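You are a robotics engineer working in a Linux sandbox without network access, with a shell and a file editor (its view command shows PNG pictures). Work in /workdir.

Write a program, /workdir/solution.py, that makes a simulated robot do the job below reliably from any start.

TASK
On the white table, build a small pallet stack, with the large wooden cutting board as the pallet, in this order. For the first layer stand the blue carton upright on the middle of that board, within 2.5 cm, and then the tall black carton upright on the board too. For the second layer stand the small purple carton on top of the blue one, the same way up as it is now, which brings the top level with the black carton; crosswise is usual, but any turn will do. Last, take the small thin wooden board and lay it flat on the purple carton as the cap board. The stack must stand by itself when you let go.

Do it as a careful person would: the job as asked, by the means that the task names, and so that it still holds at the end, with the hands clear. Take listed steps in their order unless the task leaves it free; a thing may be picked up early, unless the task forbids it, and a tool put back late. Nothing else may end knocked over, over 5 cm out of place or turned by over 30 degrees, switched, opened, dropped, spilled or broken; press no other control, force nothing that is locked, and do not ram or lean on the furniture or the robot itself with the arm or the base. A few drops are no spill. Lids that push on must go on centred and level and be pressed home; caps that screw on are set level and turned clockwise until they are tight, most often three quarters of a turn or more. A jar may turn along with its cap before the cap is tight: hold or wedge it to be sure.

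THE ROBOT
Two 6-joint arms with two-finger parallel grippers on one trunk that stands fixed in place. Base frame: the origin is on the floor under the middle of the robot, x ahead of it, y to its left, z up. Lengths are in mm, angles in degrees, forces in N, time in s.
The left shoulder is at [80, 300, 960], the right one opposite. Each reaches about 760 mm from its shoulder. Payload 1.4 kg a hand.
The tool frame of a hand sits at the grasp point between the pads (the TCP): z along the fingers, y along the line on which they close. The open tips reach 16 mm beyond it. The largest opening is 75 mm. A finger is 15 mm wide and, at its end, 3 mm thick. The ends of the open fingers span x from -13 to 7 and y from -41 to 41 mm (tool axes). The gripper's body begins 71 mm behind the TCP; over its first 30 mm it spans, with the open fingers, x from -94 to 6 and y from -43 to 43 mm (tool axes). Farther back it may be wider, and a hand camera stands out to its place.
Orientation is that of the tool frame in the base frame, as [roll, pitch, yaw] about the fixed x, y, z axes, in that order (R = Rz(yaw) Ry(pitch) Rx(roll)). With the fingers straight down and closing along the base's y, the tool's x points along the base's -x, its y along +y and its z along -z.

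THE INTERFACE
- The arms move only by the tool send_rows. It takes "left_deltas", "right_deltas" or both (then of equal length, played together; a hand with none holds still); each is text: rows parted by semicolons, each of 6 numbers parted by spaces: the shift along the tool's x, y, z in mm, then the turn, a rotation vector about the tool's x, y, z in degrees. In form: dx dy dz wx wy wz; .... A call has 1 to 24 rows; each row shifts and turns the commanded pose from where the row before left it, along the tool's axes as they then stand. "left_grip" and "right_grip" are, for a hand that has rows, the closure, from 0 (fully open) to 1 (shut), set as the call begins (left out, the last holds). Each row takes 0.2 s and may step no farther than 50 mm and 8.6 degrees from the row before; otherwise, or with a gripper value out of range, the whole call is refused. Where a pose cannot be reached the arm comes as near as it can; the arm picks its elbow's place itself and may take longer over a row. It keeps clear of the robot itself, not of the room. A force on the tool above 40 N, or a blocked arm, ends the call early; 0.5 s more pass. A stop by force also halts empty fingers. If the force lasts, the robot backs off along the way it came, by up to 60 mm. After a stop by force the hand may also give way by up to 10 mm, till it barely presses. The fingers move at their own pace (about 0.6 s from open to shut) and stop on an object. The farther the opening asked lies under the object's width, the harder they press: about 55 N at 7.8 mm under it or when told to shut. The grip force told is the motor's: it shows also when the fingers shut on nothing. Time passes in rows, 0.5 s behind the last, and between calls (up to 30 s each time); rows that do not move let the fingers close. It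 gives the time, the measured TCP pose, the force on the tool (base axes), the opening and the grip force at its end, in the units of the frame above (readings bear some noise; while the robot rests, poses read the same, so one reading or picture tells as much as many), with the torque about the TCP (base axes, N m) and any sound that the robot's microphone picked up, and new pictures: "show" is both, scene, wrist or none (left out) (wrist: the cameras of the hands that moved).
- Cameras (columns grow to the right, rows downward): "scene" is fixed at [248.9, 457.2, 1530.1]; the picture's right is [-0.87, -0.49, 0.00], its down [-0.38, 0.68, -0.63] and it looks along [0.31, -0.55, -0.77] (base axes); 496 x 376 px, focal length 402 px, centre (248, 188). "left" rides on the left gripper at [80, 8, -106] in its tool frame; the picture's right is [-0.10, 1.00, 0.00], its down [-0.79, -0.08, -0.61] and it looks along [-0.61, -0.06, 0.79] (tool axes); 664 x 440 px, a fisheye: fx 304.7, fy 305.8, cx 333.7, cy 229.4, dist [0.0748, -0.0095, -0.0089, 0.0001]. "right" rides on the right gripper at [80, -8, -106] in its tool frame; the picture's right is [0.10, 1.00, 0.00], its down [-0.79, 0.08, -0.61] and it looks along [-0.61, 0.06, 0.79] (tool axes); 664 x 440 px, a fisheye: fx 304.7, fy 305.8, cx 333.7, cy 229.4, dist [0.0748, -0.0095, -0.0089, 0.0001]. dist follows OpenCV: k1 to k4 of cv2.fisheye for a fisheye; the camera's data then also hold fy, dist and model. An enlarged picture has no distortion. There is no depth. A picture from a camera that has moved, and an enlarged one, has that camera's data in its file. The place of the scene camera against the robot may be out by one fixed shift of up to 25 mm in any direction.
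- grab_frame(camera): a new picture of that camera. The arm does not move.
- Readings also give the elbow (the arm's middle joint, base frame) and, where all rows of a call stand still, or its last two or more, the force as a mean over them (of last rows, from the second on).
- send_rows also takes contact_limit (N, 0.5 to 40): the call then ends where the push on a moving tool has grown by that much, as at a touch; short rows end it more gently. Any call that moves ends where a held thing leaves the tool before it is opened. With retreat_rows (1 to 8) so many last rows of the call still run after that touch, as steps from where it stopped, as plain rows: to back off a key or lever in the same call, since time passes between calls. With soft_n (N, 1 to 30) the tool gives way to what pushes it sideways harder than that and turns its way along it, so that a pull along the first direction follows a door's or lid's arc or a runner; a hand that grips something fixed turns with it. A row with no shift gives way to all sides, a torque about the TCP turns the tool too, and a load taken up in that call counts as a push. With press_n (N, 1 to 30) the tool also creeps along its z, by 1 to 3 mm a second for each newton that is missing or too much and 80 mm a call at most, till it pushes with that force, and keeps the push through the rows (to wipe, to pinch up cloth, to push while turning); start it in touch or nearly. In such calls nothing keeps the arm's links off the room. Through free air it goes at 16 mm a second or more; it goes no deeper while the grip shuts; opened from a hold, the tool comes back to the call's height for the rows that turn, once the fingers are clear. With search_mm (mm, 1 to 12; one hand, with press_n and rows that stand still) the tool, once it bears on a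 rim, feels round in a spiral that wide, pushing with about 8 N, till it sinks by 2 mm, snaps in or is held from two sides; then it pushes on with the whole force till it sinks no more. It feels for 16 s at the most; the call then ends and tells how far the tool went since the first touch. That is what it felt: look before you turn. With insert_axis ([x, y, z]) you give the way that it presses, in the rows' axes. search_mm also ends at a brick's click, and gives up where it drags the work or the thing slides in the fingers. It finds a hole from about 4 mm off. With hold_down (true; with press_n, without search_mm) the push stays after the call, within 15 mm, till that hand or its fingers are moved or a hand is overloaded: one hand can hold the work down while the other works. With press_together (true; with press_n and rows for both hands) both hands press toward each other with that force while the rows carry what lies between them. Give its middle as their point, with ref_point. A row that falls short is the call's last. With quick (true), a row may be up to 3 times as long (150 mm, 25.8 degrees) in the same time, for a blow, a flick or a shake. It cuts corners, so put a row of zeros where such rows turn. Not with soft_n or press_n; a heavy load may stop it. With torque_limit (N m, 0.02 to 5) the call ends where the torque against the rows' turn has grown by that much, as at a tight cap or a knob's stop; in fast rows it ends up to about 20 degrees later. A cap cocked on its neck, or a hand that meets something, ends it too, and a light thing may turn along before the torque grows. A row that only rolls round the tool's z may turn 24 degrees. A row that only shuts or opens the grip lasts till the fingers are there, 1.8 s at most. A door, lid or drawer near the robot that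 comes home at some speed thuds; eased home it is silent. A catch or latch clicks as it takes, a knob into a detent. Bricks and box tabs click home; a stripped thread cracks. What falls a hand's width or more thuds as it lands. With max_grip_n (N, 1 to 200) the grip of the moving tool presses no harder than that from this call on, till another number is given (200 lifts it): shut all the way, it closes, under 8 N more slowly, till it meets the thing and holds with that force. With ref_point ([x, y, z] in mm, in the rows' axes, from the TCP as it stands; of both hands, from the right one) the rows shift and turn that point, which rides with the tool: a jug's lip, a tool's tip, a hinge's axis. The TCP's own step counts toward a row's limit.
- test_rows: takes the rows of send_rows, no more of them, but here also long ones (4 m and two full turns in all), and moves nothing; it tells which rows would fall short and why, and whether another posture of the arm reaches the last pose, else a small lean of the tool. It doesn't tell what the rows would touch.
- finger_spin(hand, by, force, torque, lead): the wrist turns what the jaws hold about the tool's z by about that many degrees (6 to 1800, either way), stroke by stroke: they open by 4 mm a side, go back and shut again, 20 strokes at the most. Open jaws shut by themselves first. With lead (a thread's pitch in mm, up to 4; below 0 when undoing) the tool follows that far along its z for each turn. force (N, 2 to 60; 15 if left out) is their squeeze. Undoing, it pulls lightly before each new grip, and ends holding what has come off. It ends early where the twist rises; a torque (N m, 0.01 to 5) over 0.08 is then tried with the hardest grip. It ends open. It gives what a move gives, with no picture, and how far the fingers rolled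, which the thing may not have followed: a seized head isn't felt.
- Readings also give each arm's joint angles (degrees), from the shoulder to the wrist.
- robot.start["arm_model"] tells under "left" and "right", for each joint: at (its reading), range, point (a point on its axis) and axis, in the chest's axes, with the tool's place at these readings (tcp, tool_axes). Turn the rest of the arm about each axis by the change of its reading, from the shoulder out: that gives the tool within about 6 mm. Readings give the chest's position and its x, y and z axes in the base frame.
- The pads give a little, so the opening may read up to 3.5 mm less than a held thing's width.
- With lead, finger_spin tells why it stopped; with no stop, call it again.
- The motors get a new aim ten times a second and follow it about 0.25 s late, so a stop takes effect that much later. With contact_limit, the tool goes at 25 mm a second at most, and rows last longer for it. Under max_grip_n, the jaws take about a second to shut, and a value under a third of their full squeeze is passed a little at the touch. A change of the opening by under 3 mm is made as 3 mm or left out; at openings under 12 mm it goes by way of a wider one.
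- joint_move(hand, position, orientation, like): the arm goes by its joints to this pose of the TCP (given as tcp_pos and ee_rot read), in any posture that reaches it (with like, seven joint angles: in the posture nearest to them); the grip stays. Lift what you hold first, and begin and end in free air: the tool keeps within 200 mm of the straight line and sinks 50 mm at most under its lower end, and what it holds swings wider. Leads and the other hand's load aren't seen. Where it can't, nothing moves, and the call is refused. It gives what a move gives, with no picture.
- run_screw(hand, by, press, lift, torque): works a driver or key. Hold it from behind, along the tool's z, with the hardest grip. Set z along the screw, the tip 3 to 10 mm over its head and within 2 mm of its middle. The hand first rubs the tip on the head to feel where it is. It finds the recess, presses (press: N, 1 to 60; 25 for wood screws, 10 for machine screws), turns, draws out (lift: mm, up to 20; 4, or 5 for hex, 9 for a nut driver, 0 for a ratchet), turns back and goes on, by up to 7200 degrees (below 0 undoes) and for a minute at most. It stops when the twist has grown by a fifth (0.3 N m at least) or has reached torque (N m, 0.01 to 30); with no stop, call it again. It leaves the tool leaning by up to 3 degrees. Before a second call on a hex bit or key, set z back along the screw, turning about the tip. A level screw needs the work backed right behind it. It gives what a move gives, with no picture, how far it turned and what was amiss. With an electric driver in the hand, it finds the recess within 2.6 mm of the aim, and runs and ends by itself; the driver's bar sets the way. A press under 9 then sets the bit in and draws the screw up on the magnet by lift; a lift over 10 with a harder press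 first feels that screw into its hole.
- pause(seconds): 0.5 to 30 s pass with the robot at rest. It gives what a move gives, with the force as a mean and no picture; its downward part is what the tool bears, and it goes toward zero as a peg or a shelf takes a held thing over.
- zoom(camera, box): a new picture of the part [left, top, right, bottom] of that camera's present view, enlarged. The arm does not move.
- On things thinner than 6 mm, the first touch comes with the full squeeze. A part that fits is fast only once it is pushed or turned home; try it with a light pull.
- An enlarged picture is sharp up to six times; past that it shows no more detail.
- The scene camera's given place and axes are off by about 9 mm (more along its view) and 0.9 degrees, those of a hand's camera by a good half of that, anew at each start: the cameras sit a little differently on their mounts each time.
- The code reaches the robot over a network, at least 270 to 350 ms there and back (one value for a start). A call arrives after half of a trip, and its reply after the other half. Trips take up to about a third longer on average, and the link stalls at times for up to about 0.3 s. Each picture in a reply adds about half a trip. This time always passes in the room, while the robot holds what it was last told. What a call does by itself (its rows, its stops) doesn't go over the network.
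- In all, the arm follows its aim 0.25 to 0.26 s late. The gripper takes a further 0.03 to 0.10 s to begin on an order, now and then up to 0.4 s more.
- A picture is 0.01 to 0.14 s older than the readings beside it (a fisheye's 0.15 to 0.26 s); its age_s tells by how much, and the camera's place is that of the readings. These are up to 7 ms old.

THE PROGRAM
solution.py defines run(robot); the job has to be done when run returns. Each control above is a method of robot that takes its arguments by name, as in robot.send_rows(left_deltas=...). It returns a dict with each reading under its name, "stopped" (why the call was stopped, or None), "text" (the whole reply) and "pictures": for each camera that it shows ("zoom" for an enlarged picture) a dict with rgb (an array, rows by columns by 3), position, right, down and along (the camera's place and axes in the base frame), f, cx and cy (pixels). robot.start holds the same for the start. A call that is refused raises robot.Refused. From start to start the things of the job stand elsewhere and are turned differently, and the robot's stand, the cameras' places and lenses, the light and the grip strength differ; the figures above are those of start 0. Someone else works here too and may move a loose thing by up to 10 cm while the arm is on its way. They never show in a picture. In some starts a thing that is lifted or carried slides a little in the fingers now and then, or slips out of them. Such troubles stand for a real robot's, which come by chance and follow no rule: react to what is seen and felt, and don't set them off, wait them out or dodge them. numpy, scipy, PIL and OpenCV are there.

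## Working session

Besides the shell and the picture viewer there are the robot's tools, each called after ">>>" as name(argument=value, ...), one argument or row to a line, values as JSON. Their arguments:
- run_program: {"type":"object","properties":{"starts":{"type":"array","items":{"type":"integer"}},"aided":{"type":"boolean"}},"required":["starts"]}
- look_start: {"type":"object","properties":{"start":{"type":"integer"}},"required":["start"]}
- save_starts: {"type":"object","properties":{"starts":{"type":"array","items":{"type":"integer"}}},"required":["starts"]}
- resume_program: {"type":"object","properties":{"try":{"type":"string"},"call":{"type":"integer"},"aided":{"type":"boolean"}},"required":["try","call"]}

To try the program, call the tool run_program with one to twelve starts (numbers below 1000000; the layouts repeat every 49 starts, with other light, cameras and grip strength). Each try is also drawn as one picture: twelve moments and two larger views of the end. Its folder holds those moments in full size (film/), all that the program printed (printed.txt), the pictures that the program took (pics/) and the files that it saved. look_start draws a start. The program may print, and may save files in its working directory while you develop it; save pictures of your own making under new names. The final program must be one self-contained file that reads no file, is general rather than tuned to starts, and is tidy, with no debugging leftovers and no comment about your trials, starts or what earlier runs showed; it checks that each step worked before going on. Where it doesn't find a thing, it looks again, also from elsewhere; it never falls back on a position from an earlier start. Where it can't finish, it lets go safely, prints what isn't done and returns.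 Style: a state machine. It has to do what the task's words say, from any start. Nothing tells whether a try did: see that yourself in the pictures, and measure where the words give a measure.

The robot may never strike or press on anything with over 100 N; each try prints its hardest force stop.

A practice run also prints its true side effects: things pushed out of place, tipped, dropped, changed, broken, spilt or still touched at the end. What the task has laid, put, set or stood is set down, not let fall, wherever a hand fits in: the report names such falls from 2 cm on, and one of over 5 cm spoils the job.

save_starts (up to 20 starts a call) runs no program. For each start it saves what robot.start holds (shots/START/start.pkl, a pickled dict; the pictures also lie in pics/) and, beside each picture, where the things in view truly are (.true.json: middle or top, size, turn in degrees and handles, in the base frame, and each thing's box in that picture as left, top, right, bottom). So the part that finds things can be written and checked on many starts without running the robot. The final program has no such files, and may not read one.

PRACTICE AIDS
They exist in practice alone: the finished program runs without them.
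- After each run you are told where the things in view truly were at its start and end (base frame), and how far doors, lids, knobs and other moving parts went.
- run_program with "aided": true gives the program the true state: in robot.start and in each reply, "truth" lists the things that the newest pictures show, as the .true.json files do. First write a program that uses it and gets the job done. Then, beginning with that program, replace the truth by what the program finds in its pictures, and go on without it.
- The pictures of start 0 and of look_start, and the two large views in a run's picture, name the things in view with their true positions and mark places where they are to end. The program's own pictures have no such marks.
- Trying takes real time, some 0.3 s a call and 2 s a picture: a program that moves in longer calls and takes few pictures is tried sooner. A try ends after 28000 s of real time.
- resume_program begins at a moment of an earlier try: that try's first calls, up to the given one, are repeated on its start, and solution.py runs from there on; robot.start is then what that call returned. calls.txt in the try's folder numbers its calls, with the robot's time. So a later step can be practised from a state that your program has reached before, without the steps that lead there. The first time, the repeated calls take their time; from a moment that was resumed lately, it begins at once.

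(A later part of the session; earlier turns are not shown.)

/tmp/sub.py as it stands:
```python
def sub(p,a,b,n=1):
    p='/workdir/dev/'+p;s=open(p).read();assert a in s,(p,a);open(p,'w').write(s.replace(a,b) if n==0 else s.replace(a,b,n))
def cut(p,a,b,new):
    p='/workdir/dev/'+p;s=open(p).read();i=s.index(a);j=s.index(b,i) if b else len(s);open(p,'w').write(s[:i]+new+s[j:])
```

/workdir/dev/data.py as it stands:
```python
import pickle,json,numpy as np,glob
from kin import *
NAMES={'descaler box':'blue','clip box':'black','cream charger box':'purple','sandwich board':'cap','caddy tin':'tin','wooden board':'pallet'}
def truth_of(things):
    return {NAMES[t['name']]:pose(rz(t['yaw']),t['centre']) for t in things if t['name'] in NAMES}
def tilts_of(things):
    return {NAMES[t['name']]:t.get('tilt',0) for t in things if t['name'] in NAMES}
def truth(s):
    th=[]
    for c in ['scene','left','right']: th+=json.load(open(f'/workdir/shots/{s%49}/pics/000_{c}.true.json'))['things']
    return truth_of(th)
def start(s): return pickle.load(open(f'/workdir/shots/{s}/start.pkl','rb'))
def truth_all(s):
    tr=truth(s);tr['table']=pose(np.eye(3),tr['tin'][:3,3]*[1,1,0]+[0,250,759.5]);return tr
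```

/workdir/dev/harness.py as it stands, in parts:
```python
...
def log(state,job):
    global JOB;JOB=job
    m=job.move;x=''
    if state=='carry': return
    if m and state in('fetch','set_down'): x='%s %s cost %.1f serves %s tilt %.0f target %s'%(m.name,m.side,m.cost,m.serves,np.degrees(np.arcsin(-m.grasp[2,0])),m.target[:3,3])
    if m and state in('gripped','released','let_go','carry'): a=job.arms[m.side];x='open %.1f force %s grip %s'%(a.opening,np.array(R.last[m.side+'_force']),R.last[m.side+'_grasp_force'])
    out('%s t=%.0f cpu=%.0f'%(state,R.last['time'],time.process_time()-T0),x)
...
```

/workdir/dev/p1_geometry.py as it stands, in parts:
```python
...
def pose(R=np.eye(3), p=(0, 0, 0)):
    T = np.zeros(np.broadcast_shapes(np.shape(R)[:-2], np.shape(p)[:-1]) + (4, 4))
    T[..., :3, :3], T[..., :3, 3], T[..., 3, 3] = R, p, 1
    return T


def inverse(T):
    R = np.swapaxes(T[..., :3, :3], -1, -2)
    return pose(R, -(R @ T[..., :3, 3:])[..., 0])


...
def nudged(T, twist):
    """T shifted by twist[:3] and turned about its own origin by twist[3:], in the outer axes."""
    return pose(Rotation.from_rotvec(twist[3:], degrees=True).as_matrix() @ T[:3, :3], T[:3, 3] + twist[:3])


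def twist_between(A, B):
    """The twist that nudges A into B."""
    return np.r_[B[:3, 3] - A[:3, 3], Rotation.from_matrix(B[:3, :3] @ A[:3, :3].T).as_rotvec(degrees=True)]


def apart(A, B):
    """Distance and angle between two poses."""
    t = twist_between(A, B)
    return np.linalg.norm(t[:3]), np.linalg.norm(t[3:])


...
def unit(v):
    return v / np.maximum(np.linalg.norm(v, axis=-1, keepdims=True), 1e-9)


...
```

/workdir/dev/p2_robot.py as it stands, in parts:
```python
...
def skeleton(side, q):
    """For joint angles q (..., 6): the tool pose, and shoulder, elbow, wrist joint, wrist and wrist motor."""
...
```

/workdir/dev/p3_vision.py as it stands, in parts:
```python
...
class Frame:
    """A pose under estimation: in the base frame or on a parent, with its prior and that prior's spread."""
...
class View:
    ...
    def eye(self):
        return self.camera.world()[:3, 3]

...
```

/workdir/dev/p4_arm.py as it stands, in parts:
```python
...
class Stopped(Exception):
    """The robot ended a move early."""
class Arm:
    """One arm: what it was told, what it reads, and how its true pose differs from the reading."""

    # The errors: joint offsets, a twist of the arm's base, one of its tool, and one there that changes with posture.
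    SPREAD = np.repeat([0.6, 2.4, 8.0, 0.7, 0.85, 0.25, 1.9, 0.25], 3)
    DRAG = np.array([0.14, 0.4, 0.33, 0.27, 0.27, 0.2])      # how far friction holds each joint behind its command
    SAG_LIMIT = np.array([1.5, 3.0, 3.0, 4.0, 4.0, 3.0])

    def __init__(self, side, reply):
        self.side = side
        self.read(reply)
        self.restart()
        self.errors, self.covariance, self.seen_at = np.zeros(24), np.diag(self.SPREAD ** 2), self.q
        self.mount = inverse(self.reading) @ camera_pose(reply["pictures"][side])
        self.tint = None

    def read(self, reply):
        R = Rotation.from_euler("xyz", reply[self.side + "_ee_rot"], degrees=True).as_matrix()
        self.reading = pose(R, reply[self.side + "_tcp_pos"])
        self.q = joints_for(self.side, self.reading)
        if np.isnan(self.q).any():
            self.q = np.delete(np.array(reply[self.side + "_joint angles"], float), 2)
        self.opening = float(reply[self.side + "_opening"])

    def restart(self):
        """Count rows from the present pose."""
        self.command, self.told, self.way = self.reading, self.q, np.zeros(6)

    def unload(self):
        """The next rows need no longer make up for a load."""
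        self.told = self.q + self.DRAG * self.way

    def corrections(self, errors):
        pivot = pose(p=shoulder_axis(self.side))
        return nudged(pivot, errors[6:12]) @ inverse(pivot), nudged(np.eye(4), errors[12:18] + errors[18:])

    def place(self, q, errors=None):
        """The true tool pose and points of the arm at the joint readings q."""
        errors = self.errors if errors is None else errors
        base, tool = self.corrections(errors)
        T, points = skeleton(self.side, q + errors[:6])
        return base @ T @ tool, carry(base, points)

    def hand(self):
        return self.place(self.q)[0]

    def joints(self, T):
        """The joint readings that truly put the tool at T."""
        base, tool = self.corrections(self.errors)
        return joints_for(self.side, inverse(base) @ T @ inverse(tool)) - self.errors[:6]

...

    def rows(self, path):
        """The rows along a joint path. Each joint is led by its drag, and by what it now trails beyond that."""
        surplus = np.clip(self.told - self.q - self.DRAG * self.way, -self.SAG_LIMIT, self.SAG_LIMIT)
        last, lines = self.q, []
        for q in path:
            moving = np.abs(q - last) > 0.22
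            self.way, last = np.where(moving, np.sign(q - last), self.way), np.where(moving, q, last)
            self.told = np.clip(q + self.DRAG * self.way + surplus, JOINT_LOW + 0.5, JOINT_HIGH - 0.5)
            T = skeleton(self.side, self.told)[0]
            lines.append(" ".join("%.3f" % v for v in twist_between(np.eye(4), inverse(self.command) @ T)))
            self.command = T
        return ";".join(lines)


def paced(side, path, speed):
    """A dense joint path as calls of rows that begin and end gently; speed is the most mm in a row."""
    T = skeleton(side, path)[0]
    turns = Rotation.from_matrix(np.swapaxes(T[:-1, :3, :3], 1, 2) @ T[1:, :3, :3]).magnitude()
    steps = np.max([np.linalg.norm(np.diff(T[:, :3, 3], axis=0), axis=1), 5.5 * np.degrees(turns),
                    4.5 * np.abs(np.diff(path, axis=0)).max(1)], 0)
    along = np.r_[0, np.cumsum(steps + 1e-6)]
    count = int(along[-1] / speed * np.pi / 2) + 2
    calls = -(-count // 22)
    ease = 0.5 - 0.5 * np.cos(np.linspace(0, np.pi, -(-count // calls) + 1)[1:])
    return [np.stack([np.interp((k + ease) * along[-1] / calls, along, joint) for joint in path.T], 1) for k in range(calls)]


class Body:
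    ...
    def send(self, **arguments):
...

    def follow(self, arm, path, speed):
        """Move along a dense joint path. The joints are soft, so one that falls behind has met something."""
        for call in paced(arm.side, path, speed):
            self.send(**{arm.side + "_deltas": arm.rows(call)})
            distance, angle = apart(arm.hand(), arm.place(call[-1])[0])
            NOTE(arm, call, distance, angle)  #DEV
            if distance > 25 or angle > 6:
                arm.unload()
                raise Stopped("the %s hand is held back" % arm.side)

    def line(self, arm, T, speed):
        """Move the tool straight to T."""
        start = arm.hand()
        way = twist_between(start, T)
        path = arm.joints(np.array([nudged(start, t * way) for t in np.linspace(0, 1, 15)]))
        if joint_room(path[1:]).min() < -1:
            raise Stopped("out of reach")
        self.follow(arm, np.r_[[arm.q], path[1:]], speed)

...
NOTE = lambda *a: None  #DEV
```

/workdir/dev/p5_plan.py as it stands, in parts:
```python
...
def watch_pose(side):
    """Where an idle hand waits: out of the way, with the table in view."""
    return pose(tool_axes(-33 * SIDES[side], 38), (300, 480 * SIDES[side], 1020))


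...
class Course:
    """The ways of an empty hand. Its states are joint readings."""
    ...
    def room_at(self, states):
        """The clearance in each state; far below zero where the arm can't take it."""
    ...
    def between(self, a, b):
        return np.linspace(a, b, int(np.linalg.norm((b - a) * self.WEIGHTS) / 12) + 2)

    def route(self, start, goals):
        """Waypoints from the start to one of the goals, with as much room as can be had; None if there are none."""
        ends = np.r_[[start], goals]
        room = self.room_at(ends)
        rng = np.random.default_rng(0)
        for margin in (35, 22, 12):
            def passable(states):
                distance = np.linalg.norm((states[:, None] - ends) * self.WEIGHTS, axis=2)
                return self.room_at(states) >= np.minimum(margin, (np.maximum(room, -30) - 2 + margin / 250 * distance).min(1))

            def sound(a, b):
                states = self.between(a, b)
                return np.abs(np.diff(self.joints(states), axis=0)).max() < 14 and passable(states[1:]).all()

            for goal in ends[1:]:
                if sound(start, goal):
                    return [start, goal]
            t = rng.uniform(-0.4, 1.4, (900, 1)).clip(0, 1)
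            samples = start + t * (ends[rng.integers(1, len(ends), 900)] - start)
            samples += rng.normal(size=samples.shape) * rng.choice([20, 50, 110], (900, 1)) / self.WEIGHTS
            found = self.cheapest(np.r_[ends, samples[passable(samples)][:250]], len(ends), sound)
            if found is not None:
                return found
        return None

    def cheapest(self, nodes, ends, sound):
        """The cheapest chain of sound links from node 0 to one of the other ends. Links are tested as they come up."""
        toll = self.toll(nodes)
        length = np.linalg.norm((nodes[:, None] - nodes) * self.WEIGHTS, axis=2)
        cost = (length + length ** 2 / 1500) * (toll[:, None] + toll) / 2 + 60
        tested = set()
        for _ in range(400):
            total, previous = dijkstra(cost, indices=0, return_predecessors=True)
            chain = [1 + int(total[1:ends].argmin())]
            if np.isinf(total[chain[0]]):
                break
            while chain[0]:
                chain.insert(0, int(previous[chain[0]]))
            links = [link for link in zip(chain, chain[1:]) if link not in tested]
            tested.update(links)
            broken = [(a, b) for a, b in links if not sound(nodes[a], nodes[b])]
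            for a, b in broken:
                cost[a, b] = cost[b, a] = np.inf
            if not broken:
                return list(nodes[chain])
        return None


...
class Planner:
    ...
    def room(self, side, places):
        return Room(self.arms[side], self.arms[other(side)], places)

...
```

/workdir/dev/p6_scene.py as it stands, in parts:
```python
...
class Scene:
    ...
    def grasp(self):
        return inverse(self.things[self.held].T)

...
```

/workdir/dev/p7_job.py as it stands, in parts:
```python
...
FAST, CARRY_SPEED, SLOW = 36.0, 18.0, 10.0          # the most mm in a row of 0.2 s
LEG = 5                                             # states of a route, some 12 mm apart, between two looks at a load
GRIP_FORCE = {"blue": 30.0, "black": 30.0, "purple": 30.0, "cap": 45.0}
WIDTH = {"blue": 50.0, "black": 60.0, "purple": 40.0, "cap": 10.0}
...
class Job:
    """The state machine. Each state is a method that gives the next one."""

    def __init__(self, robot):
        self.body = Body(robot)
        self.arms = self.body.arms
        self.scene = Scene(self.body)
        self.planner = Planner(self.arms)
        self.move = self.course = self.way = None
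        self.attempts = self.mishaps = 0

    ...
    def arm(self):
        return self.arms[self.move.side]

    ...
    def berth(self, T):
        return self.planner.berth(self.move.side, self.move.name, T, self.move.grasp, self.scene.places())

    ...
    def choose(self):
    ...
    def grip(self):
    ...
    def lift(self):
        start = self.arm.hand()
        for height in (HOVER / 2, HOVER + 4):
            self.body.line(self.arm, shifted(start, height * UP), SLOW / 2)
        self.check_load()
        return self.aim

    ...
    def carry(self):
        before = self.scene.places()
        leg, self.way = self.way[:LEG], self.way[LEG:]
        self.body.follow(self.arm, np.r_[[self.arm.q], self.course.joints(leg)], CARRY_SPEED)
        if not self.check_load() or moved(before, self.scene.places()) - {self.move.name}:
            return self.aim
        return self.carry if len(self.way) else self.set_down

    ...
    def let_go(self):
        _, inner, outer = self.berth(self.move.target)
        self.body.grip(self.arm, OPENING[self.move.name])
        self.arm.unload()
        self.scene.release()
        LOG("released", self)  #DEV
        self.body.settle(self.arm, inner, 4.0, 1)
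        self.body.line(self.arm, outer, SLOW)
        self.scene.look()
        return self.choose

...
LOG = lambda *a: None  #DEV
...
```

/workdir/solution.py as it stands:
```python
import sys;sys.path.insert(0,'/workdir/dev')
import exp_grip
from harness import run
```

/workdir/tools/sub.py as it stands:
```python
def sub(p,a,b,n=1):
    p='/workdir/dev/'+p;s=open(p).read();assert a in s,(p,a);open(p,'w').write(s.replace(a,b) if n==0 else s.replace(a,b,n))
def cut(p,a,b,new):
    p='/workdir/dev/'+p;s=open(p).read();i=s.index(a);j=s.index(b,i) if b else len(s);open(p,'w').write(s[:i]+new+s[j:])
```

```bash
cd /workdir; cat > /tmp/e4.py <<'E'
from sub import *
cut('p4_arm.py','    SAG_LIMIT','    def __init__','''    GIVE = np.array([0.0, 0.41, 0.46, 2.9, 3.1, 3.1])        # and how far each gives, in degrees for a N m

''')
sub('p4_arm.py','''        self.read(reply)
        self.restart()
''','''        self.read(reply)
        self.restart()
        self.weight, self.load_middle = 0.0, np.zeros((1, 3))
''')
cut('p4_arm.py','    def restart(self)','    def corrections','''    def restart(self):
        """Count rows from the present pose."""
        self.command, self.due, self.way, self.surplus = self.reading, None, np.zeros(6), np.zeros(6)

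    def bear(self, weight, middle=(0, 0, 0)):
        """From now on, make up for this weight (N) at this point of the tool frame."""
        self.weight, self.load_middle = weight, np.array([middle], float)
        self.due, self.surplus = None, np.zeros(6)

    def sag(self, q):
        heights = carry(skeleton(self.side, q + np.eye(7, 6))[0], self.load_middle)[:, 0, 2]
        return self.GIVE * self.weight * np.degrees(heights[:6] - heights[6]) / 1000

''')
cut('p4_arm.py','    def rows(self','def paced(','''    def rows(self, path):
        """The rows along a joint path. Each joint is led by its drag, its sag, and by what it has lately trailed beyond these."""
        if self.due is not None:
            self.surplus = np.clip(self.surplus + 0.85 * (self.due - self.q), -2, 2)
        last, lines, self.due = self.q, [], path[-1]
        for q in path:
            moving = np.abs(q - last) > 0.22
            self.way, last = np.where(moving, np.sign(q - last), self.way), np.where(moving, q, last)
            told = np.clip(q + self.DRAG * self.way + self.sag(q) + self.surplus, JOINT_LOW + 0.5, JOINT_HIGH - 0.5)
            start, T = self.command, skeleton(self.side, told)[0]
            count = int(np.max(np.divide(apart(start, T), (48, 8.2)))) + 1
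            for share in np.arange(1, count + 1) / count:
                before, self.command = self.command, nudged(start, share * twist_between(start, T))
                lines.append(" ".join("%.3f" % v for v in twist_between(np.eye(4), inverse(before) @ self.command)))
        return lines


''')
sub('p4_arm.py','calls = -(-count // 22)','calls = -(-count // 20)')
cut('p4_arm.py','    def follow(self','    def line(self','''    def follow(self, arm, path, speed):
        """Move along a dense joint path. The joints are soft, so one that falls behind has met something."""
        for call in paced(arm.side, path, speed):
            rows = arm.rows(call)
            for first in range(0, len(rows), 24):
                self.send(**{arm.side + "_deltas": ";".join(rows[first:first + 24])})
            distance, angle = apart(arm.hand(), arm.place(call[-1])[0])
            NOTE(arm, call, distance, angle)  #DEV
            if distance > 25 or angle > 5:
                arm.bear(arm.weight, arm.load_middle[0])
                raise Stopped("the %s hand is held back" % arm.side)

''')
sub('p7_job.py','GRIP_FORCE = {"blue": 30.0, "black": 30.0, "purple": 30.0, "cap": 45.0}','GRIP_FORCE = {"blue": 15.0, "black": 15.0, "purple": 15.0, "cap": 45.0}\nWEIGHT = {"blue": 4.9, "black": 4.3, "purple": 5.6, "cap": 2.6}')
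sub('p7_job.py','''        start = self.arm.hand()
''','''        start = self.arm.hand()
        self.arm.bear(WEIGHT[self.move.name], inverse(self.scene.grasp())[:3, 3])
''')
sub('p7_job.py','''        self.body.grip(self.arm, OPENING[self.move.name])
        self.arm.unload()
''','''        self.arm.bear(0)
        self.body.line(self.arm, self.arm.hand(), SLOW)
        LOG("unloaded", self)  #DEV
        self.body.grip(self.arm, OPENING[self.move.name])
''')
sub('p7_job.py','self.arm.unload()','self.arm.bear(0)')
sub('harness.py',"'released','let_go','carry'","'released','let_go','unloaded'")
E
PYTHONPATH=/tmp python3 /tmp/e4.py
cat > /tmp/rt.py <<'E'
import sys,time;sys.path.insert(0,'/workdir/dev')
from data import truth_all,start
from p7_job import *
np.set_printoptions(precision=0,suppress=True,linewidth=200)
class Fake:
    def __init__(s,d): s.start=d
s=int(sys.argv[1]);job=Job(Fake(start(s)));P=truth_all(s)
for a in job.arms.values(): a.q=a.joints(watch_pose(a.side))
job.scene.things={n:Frame(T) for n,T in P.items()};job.choose();m=job.move
c=Course(job.planner.room(m.side,P));job.arm.opening=OPENING[m.name];g=job.arm.joints(job.berth(P[m.name])[2])
print(m.name,job.arm.q,g,c.room_at(c.between(job.arm.q,g)))
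t=time.time();print(c.route(job.arm.q,[g]),time.time()-t)
E
python3 /tmp/rt.py 33; python3 /tmp/rt.py 27
```

```text
blue [-50.   1.  96.  77.  52. -81.] [ 28.  47.  74.   2. 114.  15.] [ 43.  43.  43.  43.  43.  43.  43.  43.  43.  43.  43.  43.  43.  43.  43.  43.  43.  43.  43.  43.  43.  43.  43.  43.  43.  43.  43.  43.  43.  43.  43.  43.  43.  43.  43.  43.  43.  43.  43.
  43.  43.  43.  43.  43.  43.  43.  43.  43.  43.  43.  43.  39.  31.  24.  19.  12.  10.   8.   2.  -3.  -3.   1.  -1.   1.   2.  -8. -18. -28. -28. -26. -23. -17. -13.  -7.   3.  12.  14.  14.
  18.]
None 4.522602081298828
black [-50.   1.  96.  77.  52. -81.] [ 39.  35.  87.  67. 150.  99.] [ 43.  43.  43.  43.  43.  43.  43.  43.  43.  43.  43.  43.  43.  43.  43.  43.  43.  43.  43.  43.  43.  43.  43.  43.  43.  43.  43.  43.  43.  43.  43.  43.  43.  43.  43.  43.  43.  43.  43.
  43.  43.  43.  43.  43.  43.  43.  43.  43.  42.  38.  35.  32.  29.  26.  23.  20.  18.  15.  11.   7.   5.   3.  -1.  -3.  -6.  -9. -13. -16. -17. -20. -22. -25. -25. -28. -27. -25. -24. -21.
 -18. -14. -11.  -7.  -3.   1.   6.  11.  17.]
None 4.633226156234741
```

```bash
cd /workdir; cat > /tmp/e5.py <<'E'
from sub import *
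cut('p5_plan.py','    def route(self, start, goals)','    def cheapest(','''    def escape(self, state, rng):
        """States that lead from this one up into the open."""
        chain = [state]
        for _ in range(12):
            tries = chain[-1] + 32 * unit(rng.normal(size=(50, 6))) / self.WEIGHTS
            height = np.nan_to_num(skeleton(self.arm.side, self.joints(tries))[0][:, 2, 3])
            chain.append(tries[(np.minimum(self.room_at(tries), 40) + 0.2 * height).argmax()])
        return np.array(chain)

    def route(self, start, goals):
        """Waypoints from the start to one of the goals, with as much room as can be had; None if there are none."""
        ends = np.r_[[start], goals]
        room = self.room_at(ends)
        rng = np.random.default_rng(0)
        outward = inward = None
        for margin in (35, 24, 14, 9):
            def passable(states):
                distance = np.linalg.norm((states[:, None] - ends) * self.WEIGHTS, axis=2)
                return self.room_at(states) >= np.minimum(margin, (np.maximum(room, -30) - 2 + margin / 250 * distance).min(1))

            def sound(a, b):
                states = self.between(a, b)
                return np.abs(np.diff(self.joints(states), axis=0)).max() < 14 and passable(states[1:]).all()

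            for goal in ends[1:]:
                if sound(start, goal):
                    return [start, goal]
            if outward is None:
                outward, inward = self.escape(start, rng), np.concatenate([self.escape(goal, rng) for goal in goals])
            t = rng.uniform(-0.3, 1.3, (700, 1)).clip(0, 1)
            samples = (1 - t) * rng.choice(outward, 700) + t * rng.choice(inward, 700)
            samples += rng.normal(size=samples.shape) * rng.choice([8, 25, 60], (700, 1)) / self.WEIGHTS
            samples = np.r_[outward[1:], inward[1:], samples]
            found = self.cheapest(np.r_[ends, samples[passable(samples)][:230]], len(ends), sound)
            if found is not None:
                return found
        return None

''')
E
PYTHONPATH=/tmp python3 /tmp/e5.py; python3 /tmp/rt.py 33|tail -1; python3 /tmp/rt.py 27|tail -1
(timeout 560 python3 /tmp/plan.py 3 4 7 24 26 28 30 > /tmp/pa.txt 2>&1 &  timeout 560 python3 /tmp/plan.py 11 17 18 32 34 36 38 > /tmp/pb.txt 2>&1; wait); sort -n /tmp/pa.txt /tmp/pb.txt
```

```text
[array([-50.,   1.,  96.,  77.,  52., -81.]), array([-24.,  14.,  81.,  48.,  75., -59.]), array([  0.,  24.,  70.,  15.,  90., -22.]), array([ 19.,  35.,  65.,  -9., 109.,   8.]), array([ 28.,  47.,  74.,   2., 114.,  15.])] 0.33827948570251465
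[array([-50.,   1.,  96.,  77.,  52., -81.]), array([-28.,   5.,  84.,  67.,  67., -43.]), array([ -2.,  13.,  81.,  64., 102.,  12.]), array([ 18.,  18.,  79.,  65., 123.,  52.]), array([ 42.,  26.,  81.,  70., 155.,  95.]), array([ 39.,  35.,  87.,  67., 150.,  99.])] 2.7202656269073486
3 47s *bla l 0.8/0.8 t20 b0 L19 | blu l 0.8/0.8 t50 b0 L35 | bla l 0.9/0.9 t50 b0 L20 | *pur r 5.9/0.8 t-40 b15 L10 | pur r 0.9/0.9 t60 b0 L38 | cap l 0.6/0.6 h-19 d0/0 L36 
4 37s blu l 3.5/2.2 t70 b0 L37 | bla l 0.9/0.9 t50 b0 L32 | pur r 7.2/1.2 t40 b15 L43 | cap r 1.2/0.7 h-40 d5/0 L39 
7 13s blu l 1.1/0.9 t70 b0 L18 | bla l 1.0/1.0 t40 b0 L21 | pur r 1.3/1.9 t-40 b15 L38 | cap r 1.2/1.4 h-30 d5/0 L36 
11 41s blu l 8.7/0.8 t40 b0 L33 | bla r 0.8/0.7 t80 b0 L15 | pur r 1.4/0.8 t50 b0 L36 | cap l 0.7/1.2 h-40 d0/0 L32 
17 28s *bla r 1.0/0.9 t40 b0 L40 | blu l 0.7/0.7 t30 b0 L17 | bla r 0.8/1.0 t20 b0 L44 | pur r 0.7/0.8 t-40 b0 L43 | cap r 1.7/1.7 h-50 d5/5 L36 
18 21s blu l 0.8/0.8 t60 b0 L23 | bla l 0.8/0.8 t60 b0 L24 | pur r 1.5/0.8 t60 b0 L47 | cap l 1.1/1.0 h-50 d0/0 L41 
24 50s blu l 8.8/0.8 t60 b0 L21 | bla l 0.8/0.8 t70 b0 L42 | pur r 2.9/1.2 t40 b15 L54 | cap r 1.5/0.9 h40 d5/0 L36 
26 30s blu l 0.9/0.8 t60 b0 L27 | bla l 1.0/0.9 t50 b0 L18 | pur r 0.8/1.2 t50 b0 L38 | cap r 3.1/0.7 h-19 d10/0 L36 
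28 14s blu l 0.8/0.8 t60 b0 L18 | bla l 0.8/0.8 t60 b0 L23 | pur r 0.7/0.8 t40 b0 L39 | cap r 1.2/2.3 h-30 d5/5 L32 
30 16s blu l 0.9/0.8 t60 b0 L21 | bla r 0.8/0.8 t60 b0 L24 | pur r 1.1/1.3 t60 b0 L40 | cap r 1.2/1.5 h-30 d0/0 L34 
32 26s *blu l 1.2/0.6 t10 b12 L14 | blu r 0.8/0.8 t40 b0 L23 | bla r 1.1/0.9 t40 b0 L26 | pur r 0.8/0.8 t50 b0 L40 | cap r 1.4/2.1 h-40 d5/5 L32 
34 16s blu l 0.9/0.8 t40 b0 L24 | bla l 0.8/0.8 t20 b0 L34 | pur r 1.2/0.8 t-40 b0 L32 | cap r 2.6/1.8 h-19 d10/5 L36 
36 10s blu l 2.2/0.8 t50 b0 L17 | bla l 0.8/0.8 t60 b0 L23 | pur r 0.9/1.0 t40 b0 L36 | cap r 1.2/1.8 h-40 d5/5 L36 
38 22s *bla l 0.9/0.9 t40 b0 L18 | blu l 0.9/0.9 t60 b0 L47 | bla l 0.9/0.9 t50 b0 L21 | pur r 1.8/0.8 t60 b0 L43 | cap r 1.4/1.4 h29 d5/0 L33 
```

```bash
cd /workdir; printf "import sys;sys.path.insert(0,'/workdir/dev')\nfrom harness import run\n" > solution.py; python3 -c "import solution"
```

```text
(no output)
```

>>> run_program(
  starts=[18,16,19,1,28,30],
  aided=true,
)

```text
start 18: the program ran to its end; ended at 514 s after 231 calls; force stops 0; side effects: none; picture: runs/013_start18/film.png
truly, at the start (base frame, mm): descaler box middle [724.0, 158.0, 825.0], turned 0.0 degrees; fruit board top [577.0, -49.0, 774.0], turned 85.0 degrees; clip box middle [427.0, 209.0, 862.0], turned 2.0 degrees; cream charger box middle [495.0, -343.0, 795.0], turned -176.0 degrees; sandwich board middle [620.0, -320.0, 885.0], turned 0.0 degrees; caddy tin middle [620.0, -320.0, 820.0], turned 0.0 degrees; wooden board middle [577.0, -49.0, 767.0], turned 85.0 degrees; menu wedge middle [700.0, 460.0, 665.0], turned -90.0 degrees; spare hopper middle [730.0, 620.0, 690.0], turned 0.0 degrees
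truly, at the end (base frame, mm): descaler box middle [575.0, -51.0, 839.0], turned -6.0 degrees; fruit board top [577.0, -49.0, 774.0], turned 85.0 degrees; clip box middle [537.0, 50.0, 876.0], turned -5.0 degrees; cream charger box middle [575.0, -49.0, 938.0], turned 174.0 degrees; sandwich board middle [574.0, -47.0, 978.0], turned 5.0 degrees; bean-to-cup steam wand middle [308.0, -840.0, 1106.0], turned to -0.0 degrees (shut 0.0, open 50.0); caddy tin middle [620.0, -320.0, 820.0], turned 0.0 degrees
truly, parts that move: bean-to-cup steam wand turns from 0 (shut) to 50 (open) degrees: -0 at the start, -0 to -0 on the way, -0 at the end
blue is stacked
black is stacked
purple is stacked
cap is stacked

start 16: the program ran to its end; ended at 502 s after 239 calls; force stops 0; side effects: none; picture: runs/013_start16/film.png
truly, at the start (base frame, mm): descaler box middle [696.0, 193.0, 825.0], turned 0.0 degrees; fruit board top [595.0, -59.0, 774.0], turned 86.0 degrees; clip box middle [451.0, 157.0, 862.0], turned -162.0 degrees; cream charger box middle [434.0, -274.0, 795.0], turned 159.0 degrees; sandwich board middle [570.0, -320.0, 885.0], turned 0.0 degrees; caddy tin middle [570.0, -320.0, 820.0], turned 0.0 degrees; wooden board middle [595.0, -59.0, 767.0], turned 86.0 degrees; menu wedge middle [650.0, 460.0, 665.0], turned -90.0 degrees
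truly, at the end (base frame, mm): descaler box middle [593.0, -62.0, 839.0], turned -4.0 degrees; fruit board top [595.0, -59.0, 774.0], turned 86.0 degrees; clip box middle [550.0, 40.0, 876.0], turned 177.0 degrees; cream charger box middle [592.0, -61.0, 938.0], turned 177.0 degrees; sandwich board middle [593.0, -61.0, 978.0], turned 22.0 degrees; caddy tin middle [570.0, -320.0, 820.0], turned 0.0 degrees; bean-to-cup steam wand middle [258.0, -840.0, 1106.0], turned to -0.0 degrees (shut 0.0, open 50.0)
truly, parts that move: bean-to-cup steam wand turns from 0 (shut) to 50 (open) degrees: -0 at the start, -0 to -0 on the way, -0 at the end
blue is stacked
black is stacked
purple is stacked
cap is stacked

start 19: the program ran to its end; ended at 576 s after 259 calls; force stops 0; side effects: none; picture: runs/013_start19/film.png
truly, at the start (base frame, mm): descaler box middle [484.0, 172.0, 825.0], turned 0.0 degrees; fruit board top [596.0, 9.0, 774.0], turned 3.0 degrees; clip box middle [508.0, 288.0, 862.0], turned -69.0 degrees; cream charger box middle [445.0, -257.0, 795.0], turned -39.0 degrees; sandwich board middle [620.0, -270.0, 885.0], turned 0.0 degrees; caddy tin middle [620.0, -270.0, 820.0], turned 0.0 degrees; wooden board middle [596.0, 9.0, 767.0], turned 3.0 degrees
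truly, at the end (base frame, mm): descaler box middle [595.0, 7.0, 839.0], turned 2.0 degrees; fruit board top [596.0, 9.0, 774.0], turned 3.0 degrees; clip box middle [504.0, 54.0, 876.0], turned -86.0 degrees; cream charger box middle [592.0, 10.0, 938.0], turned 65.0 degrees; sandwich board middle [594.0, 8.0, 978.0], turned 94.0 degrees; caddy tin middle [620.0, -270.0, 820.0], turned 0.0 degrees
truly, parts that move: bean-to-cup steam wand turns from 0 (shut) to 50 (open) degrees: -0 at the start, -0 to -0 on the way, -0 at the end
Stopped: stopped in row 10 (right hand): the held thing left the tool; the commanded pose is now the measured one
blue is stacked
black is stacked
purple is stacked
cap is stacked

start 1: the program ran to its end; ended at 346 s after 151 calls; force stops 0; side effects: store box is still touched; picture: runs/013_start1/film.png
truly, at the start (base frame, mm): descaler box middle [608.0, 164.0, 825.0], turned 0.0 degrees; fruit board top [518.0, -50.0, 774.0], turned 151.0 degrees; clip box middle [433.0, 235.0, 862.0], turned 108.0 degrees; cream charger box middle [423.0, -334.0, 795.0], turned 119.0 degrees; sandwich board middle [620.0, -320.0, 885.0], turned 0.0 degrees; caddy tin middle [620.0, -320.0, 820.0], turned 0.0 degrees; wooden board middle [518.0, -50.0, 767.0], turned 151.0 degrees; menu wedge middle [700.0, 460.0, 665.0], turned -90.0 degrees; spare hopper middle [730.0, 620.0, 690.0], turned 0.0 degrees
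truly, at the end (base frame, mm): descaler box middle [517.0, -52.0, 839.0], turned -30.0 degrees; fruit board top [518.0, -50.0, 774.0], turned 151.0 degrees; clip box middle [461.0, 36.0, 876.0], turned 61.0 degrees; cream charger box middle [456.0, -354.0, 813.0], turned 120.0 degrees; sandwich board middle [620.0, -320.0, 885.0], turned 0.0 degrees; caddy tin middle [620.0, -320.0, 820.0], turned 0.0 degrees; wooden board middle [518.0, -50.0, 767.0], turned 151.0 degrees
truly, parts that move: bean-to-cup steam wand turns from 0 (shut) to 50 (open) degrees: -0 at the start, -0 to -0 on the way, -0 at the end
blue is stacked
black is stacked
purple it is not on the blue
cap it is not on the purple

start 28: the program ran to its end; ended at 67 s after 26 calls; force stops 0; side effects: none; picture: runs/013_start28/film.png
truly, at the start (base frame, mm): descaler box middle [671.0, 87.0, 825.0], turned 0.0 degrees; fruit board top [592.0, -91.0, 774.0], turned 175.0 degrees; clip box middle [462.0, 215.0, 862.0], turned 118.0 degrees; cream charger box middle [452.0, -368.0, 795.0], turned 12.0 degrees; sandwich board middle [620.0, -320.0, 885.0], turned 0.0 degrees; caddy tin middle [620.0, -320.0, 820.0], turned 0.0 degrees; wooden board middle [592.0, -91.0, 767.0], turned 175.0 degrees
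truly, at the end (base frame, mm): descaler box middle [671.0, 87.0, 825.0], turned 0.0 degrees; fruit board top [592.0, -91.0, 774.0], turned 175.0 degrees; clip box middle [462.0, 215.0, 862.0], turned 118.0 degrees; cream charger box middle [452.0, -368.0, 795.0], turned 12.0 degrees; sandwich board middle [620.0, -320.0, 885.0], turned 0.0 degrees; bean-to-cup steam wand middle [308.0, -840.0, 1106.0], turned to -0.0 degrees (shut 0.0, open 50.0); caddy tin middle [620.0, -320.0, 820.0], turned 0.0 degrees
truly, parts that move: bean-to-cup steam wand turns from 0 (shut) to 50 (open) degrees: -0 at the start, -0 to -0 on the way, -0 at the end

start 30: the program ran to its end; ended at 499 s after 247 calls; force stops 0; side effects: none; picture: runs/013_start30/film.png
truly, at the start (base frame, mm): descaler box middle [692.0, 178.0, 825.0], turned 0.0 degrees; fruit board top [660.0, -42.0, 774.0], turned -8.0 degrees; clip box middle [438.0, 195.0, 862.0], turned -166.0 degrees; cream charger box middle [411.0, -234.0, 795.0], turned 65.0 degrees; sandwich board middle [620.0, -270.0, 885.0], turned 0.0 degrees; caddy tin middle [620.0, -270.0, 820.0], turned 0.0 degrees; wooden board middle [660.0, -42.0, 767.0], turned -8.0 degrees
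truly, at the end (base frame, mm): descaler box middle [659.0, -42.0, 839.0], turned -23.0 degrees; fruit board top [660.0, -42.0, 774.0], turned -8.0 degrees; clip box middle [575.0, 20.0, 876.0], turned -96.0 degrees; cream charger box middle [658.0, -37.0, 938.0], turned 53.0 degrees; sandwich board middle [658.0, -35.0, 978.0], turned 84.0 degrees; caddy tin middle [620.0, -270.0, 820.0], turned 0.0 degrees
truly, parts that move: bean-to-cup steam wand turns from 0 (shut) to 50 (open) degrees: -0 at the start, -0 to -0 on the way, -0 at the end
blue is stacked
black is stacked
purple is stacked
cap is stacked
```

```bash
cd /workdir; ls; wc -l dev/*.py tools/*.py; ls runs; nproc
```

```text
dev
pics
runs
shots
solution.py
start0
tools
view
    14 dev/data.py
    39 dev/exp_grip.py
    77 dev/harness.py
    72 dev/kin.py
    17 dev/mont.py
   166 dev/p1_geometry.py
   119 dev/p2_robot.py
   328 dev/p3_vision.py
   180 dev/p4_arm.py
   470 dev/p5_plan.py
   245 dev/p6_scene.py
   244 dev/p7_job.py
    57 dev/perc.py
    33 dev/replay.py
    14 dev/top.py
    15 dev/viz.py
    14 tools/calls.py
    15 tools/ov.py
    10 tools/pics.py
    23 tools/plan.py
    21 tools/sag.py
     4 tools/sub.py
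    13 tools/surv.py
  2190 total
003_start5
004_start20
005_start0
005_start1
005_start13
005_start2
005_start21
005_start7
006_start0
007_start0
008_start0
009_start18
010_start18
011_start16
011_start18
011_start19
011_start2
012_start1
012_start10
012_start16
012_start18
012_start19
012_start2
012_start20
012_start29
012_start39
012_start9
013_start1
013_start16
013_start18
013_start19
013_start28
013_start30
2
```

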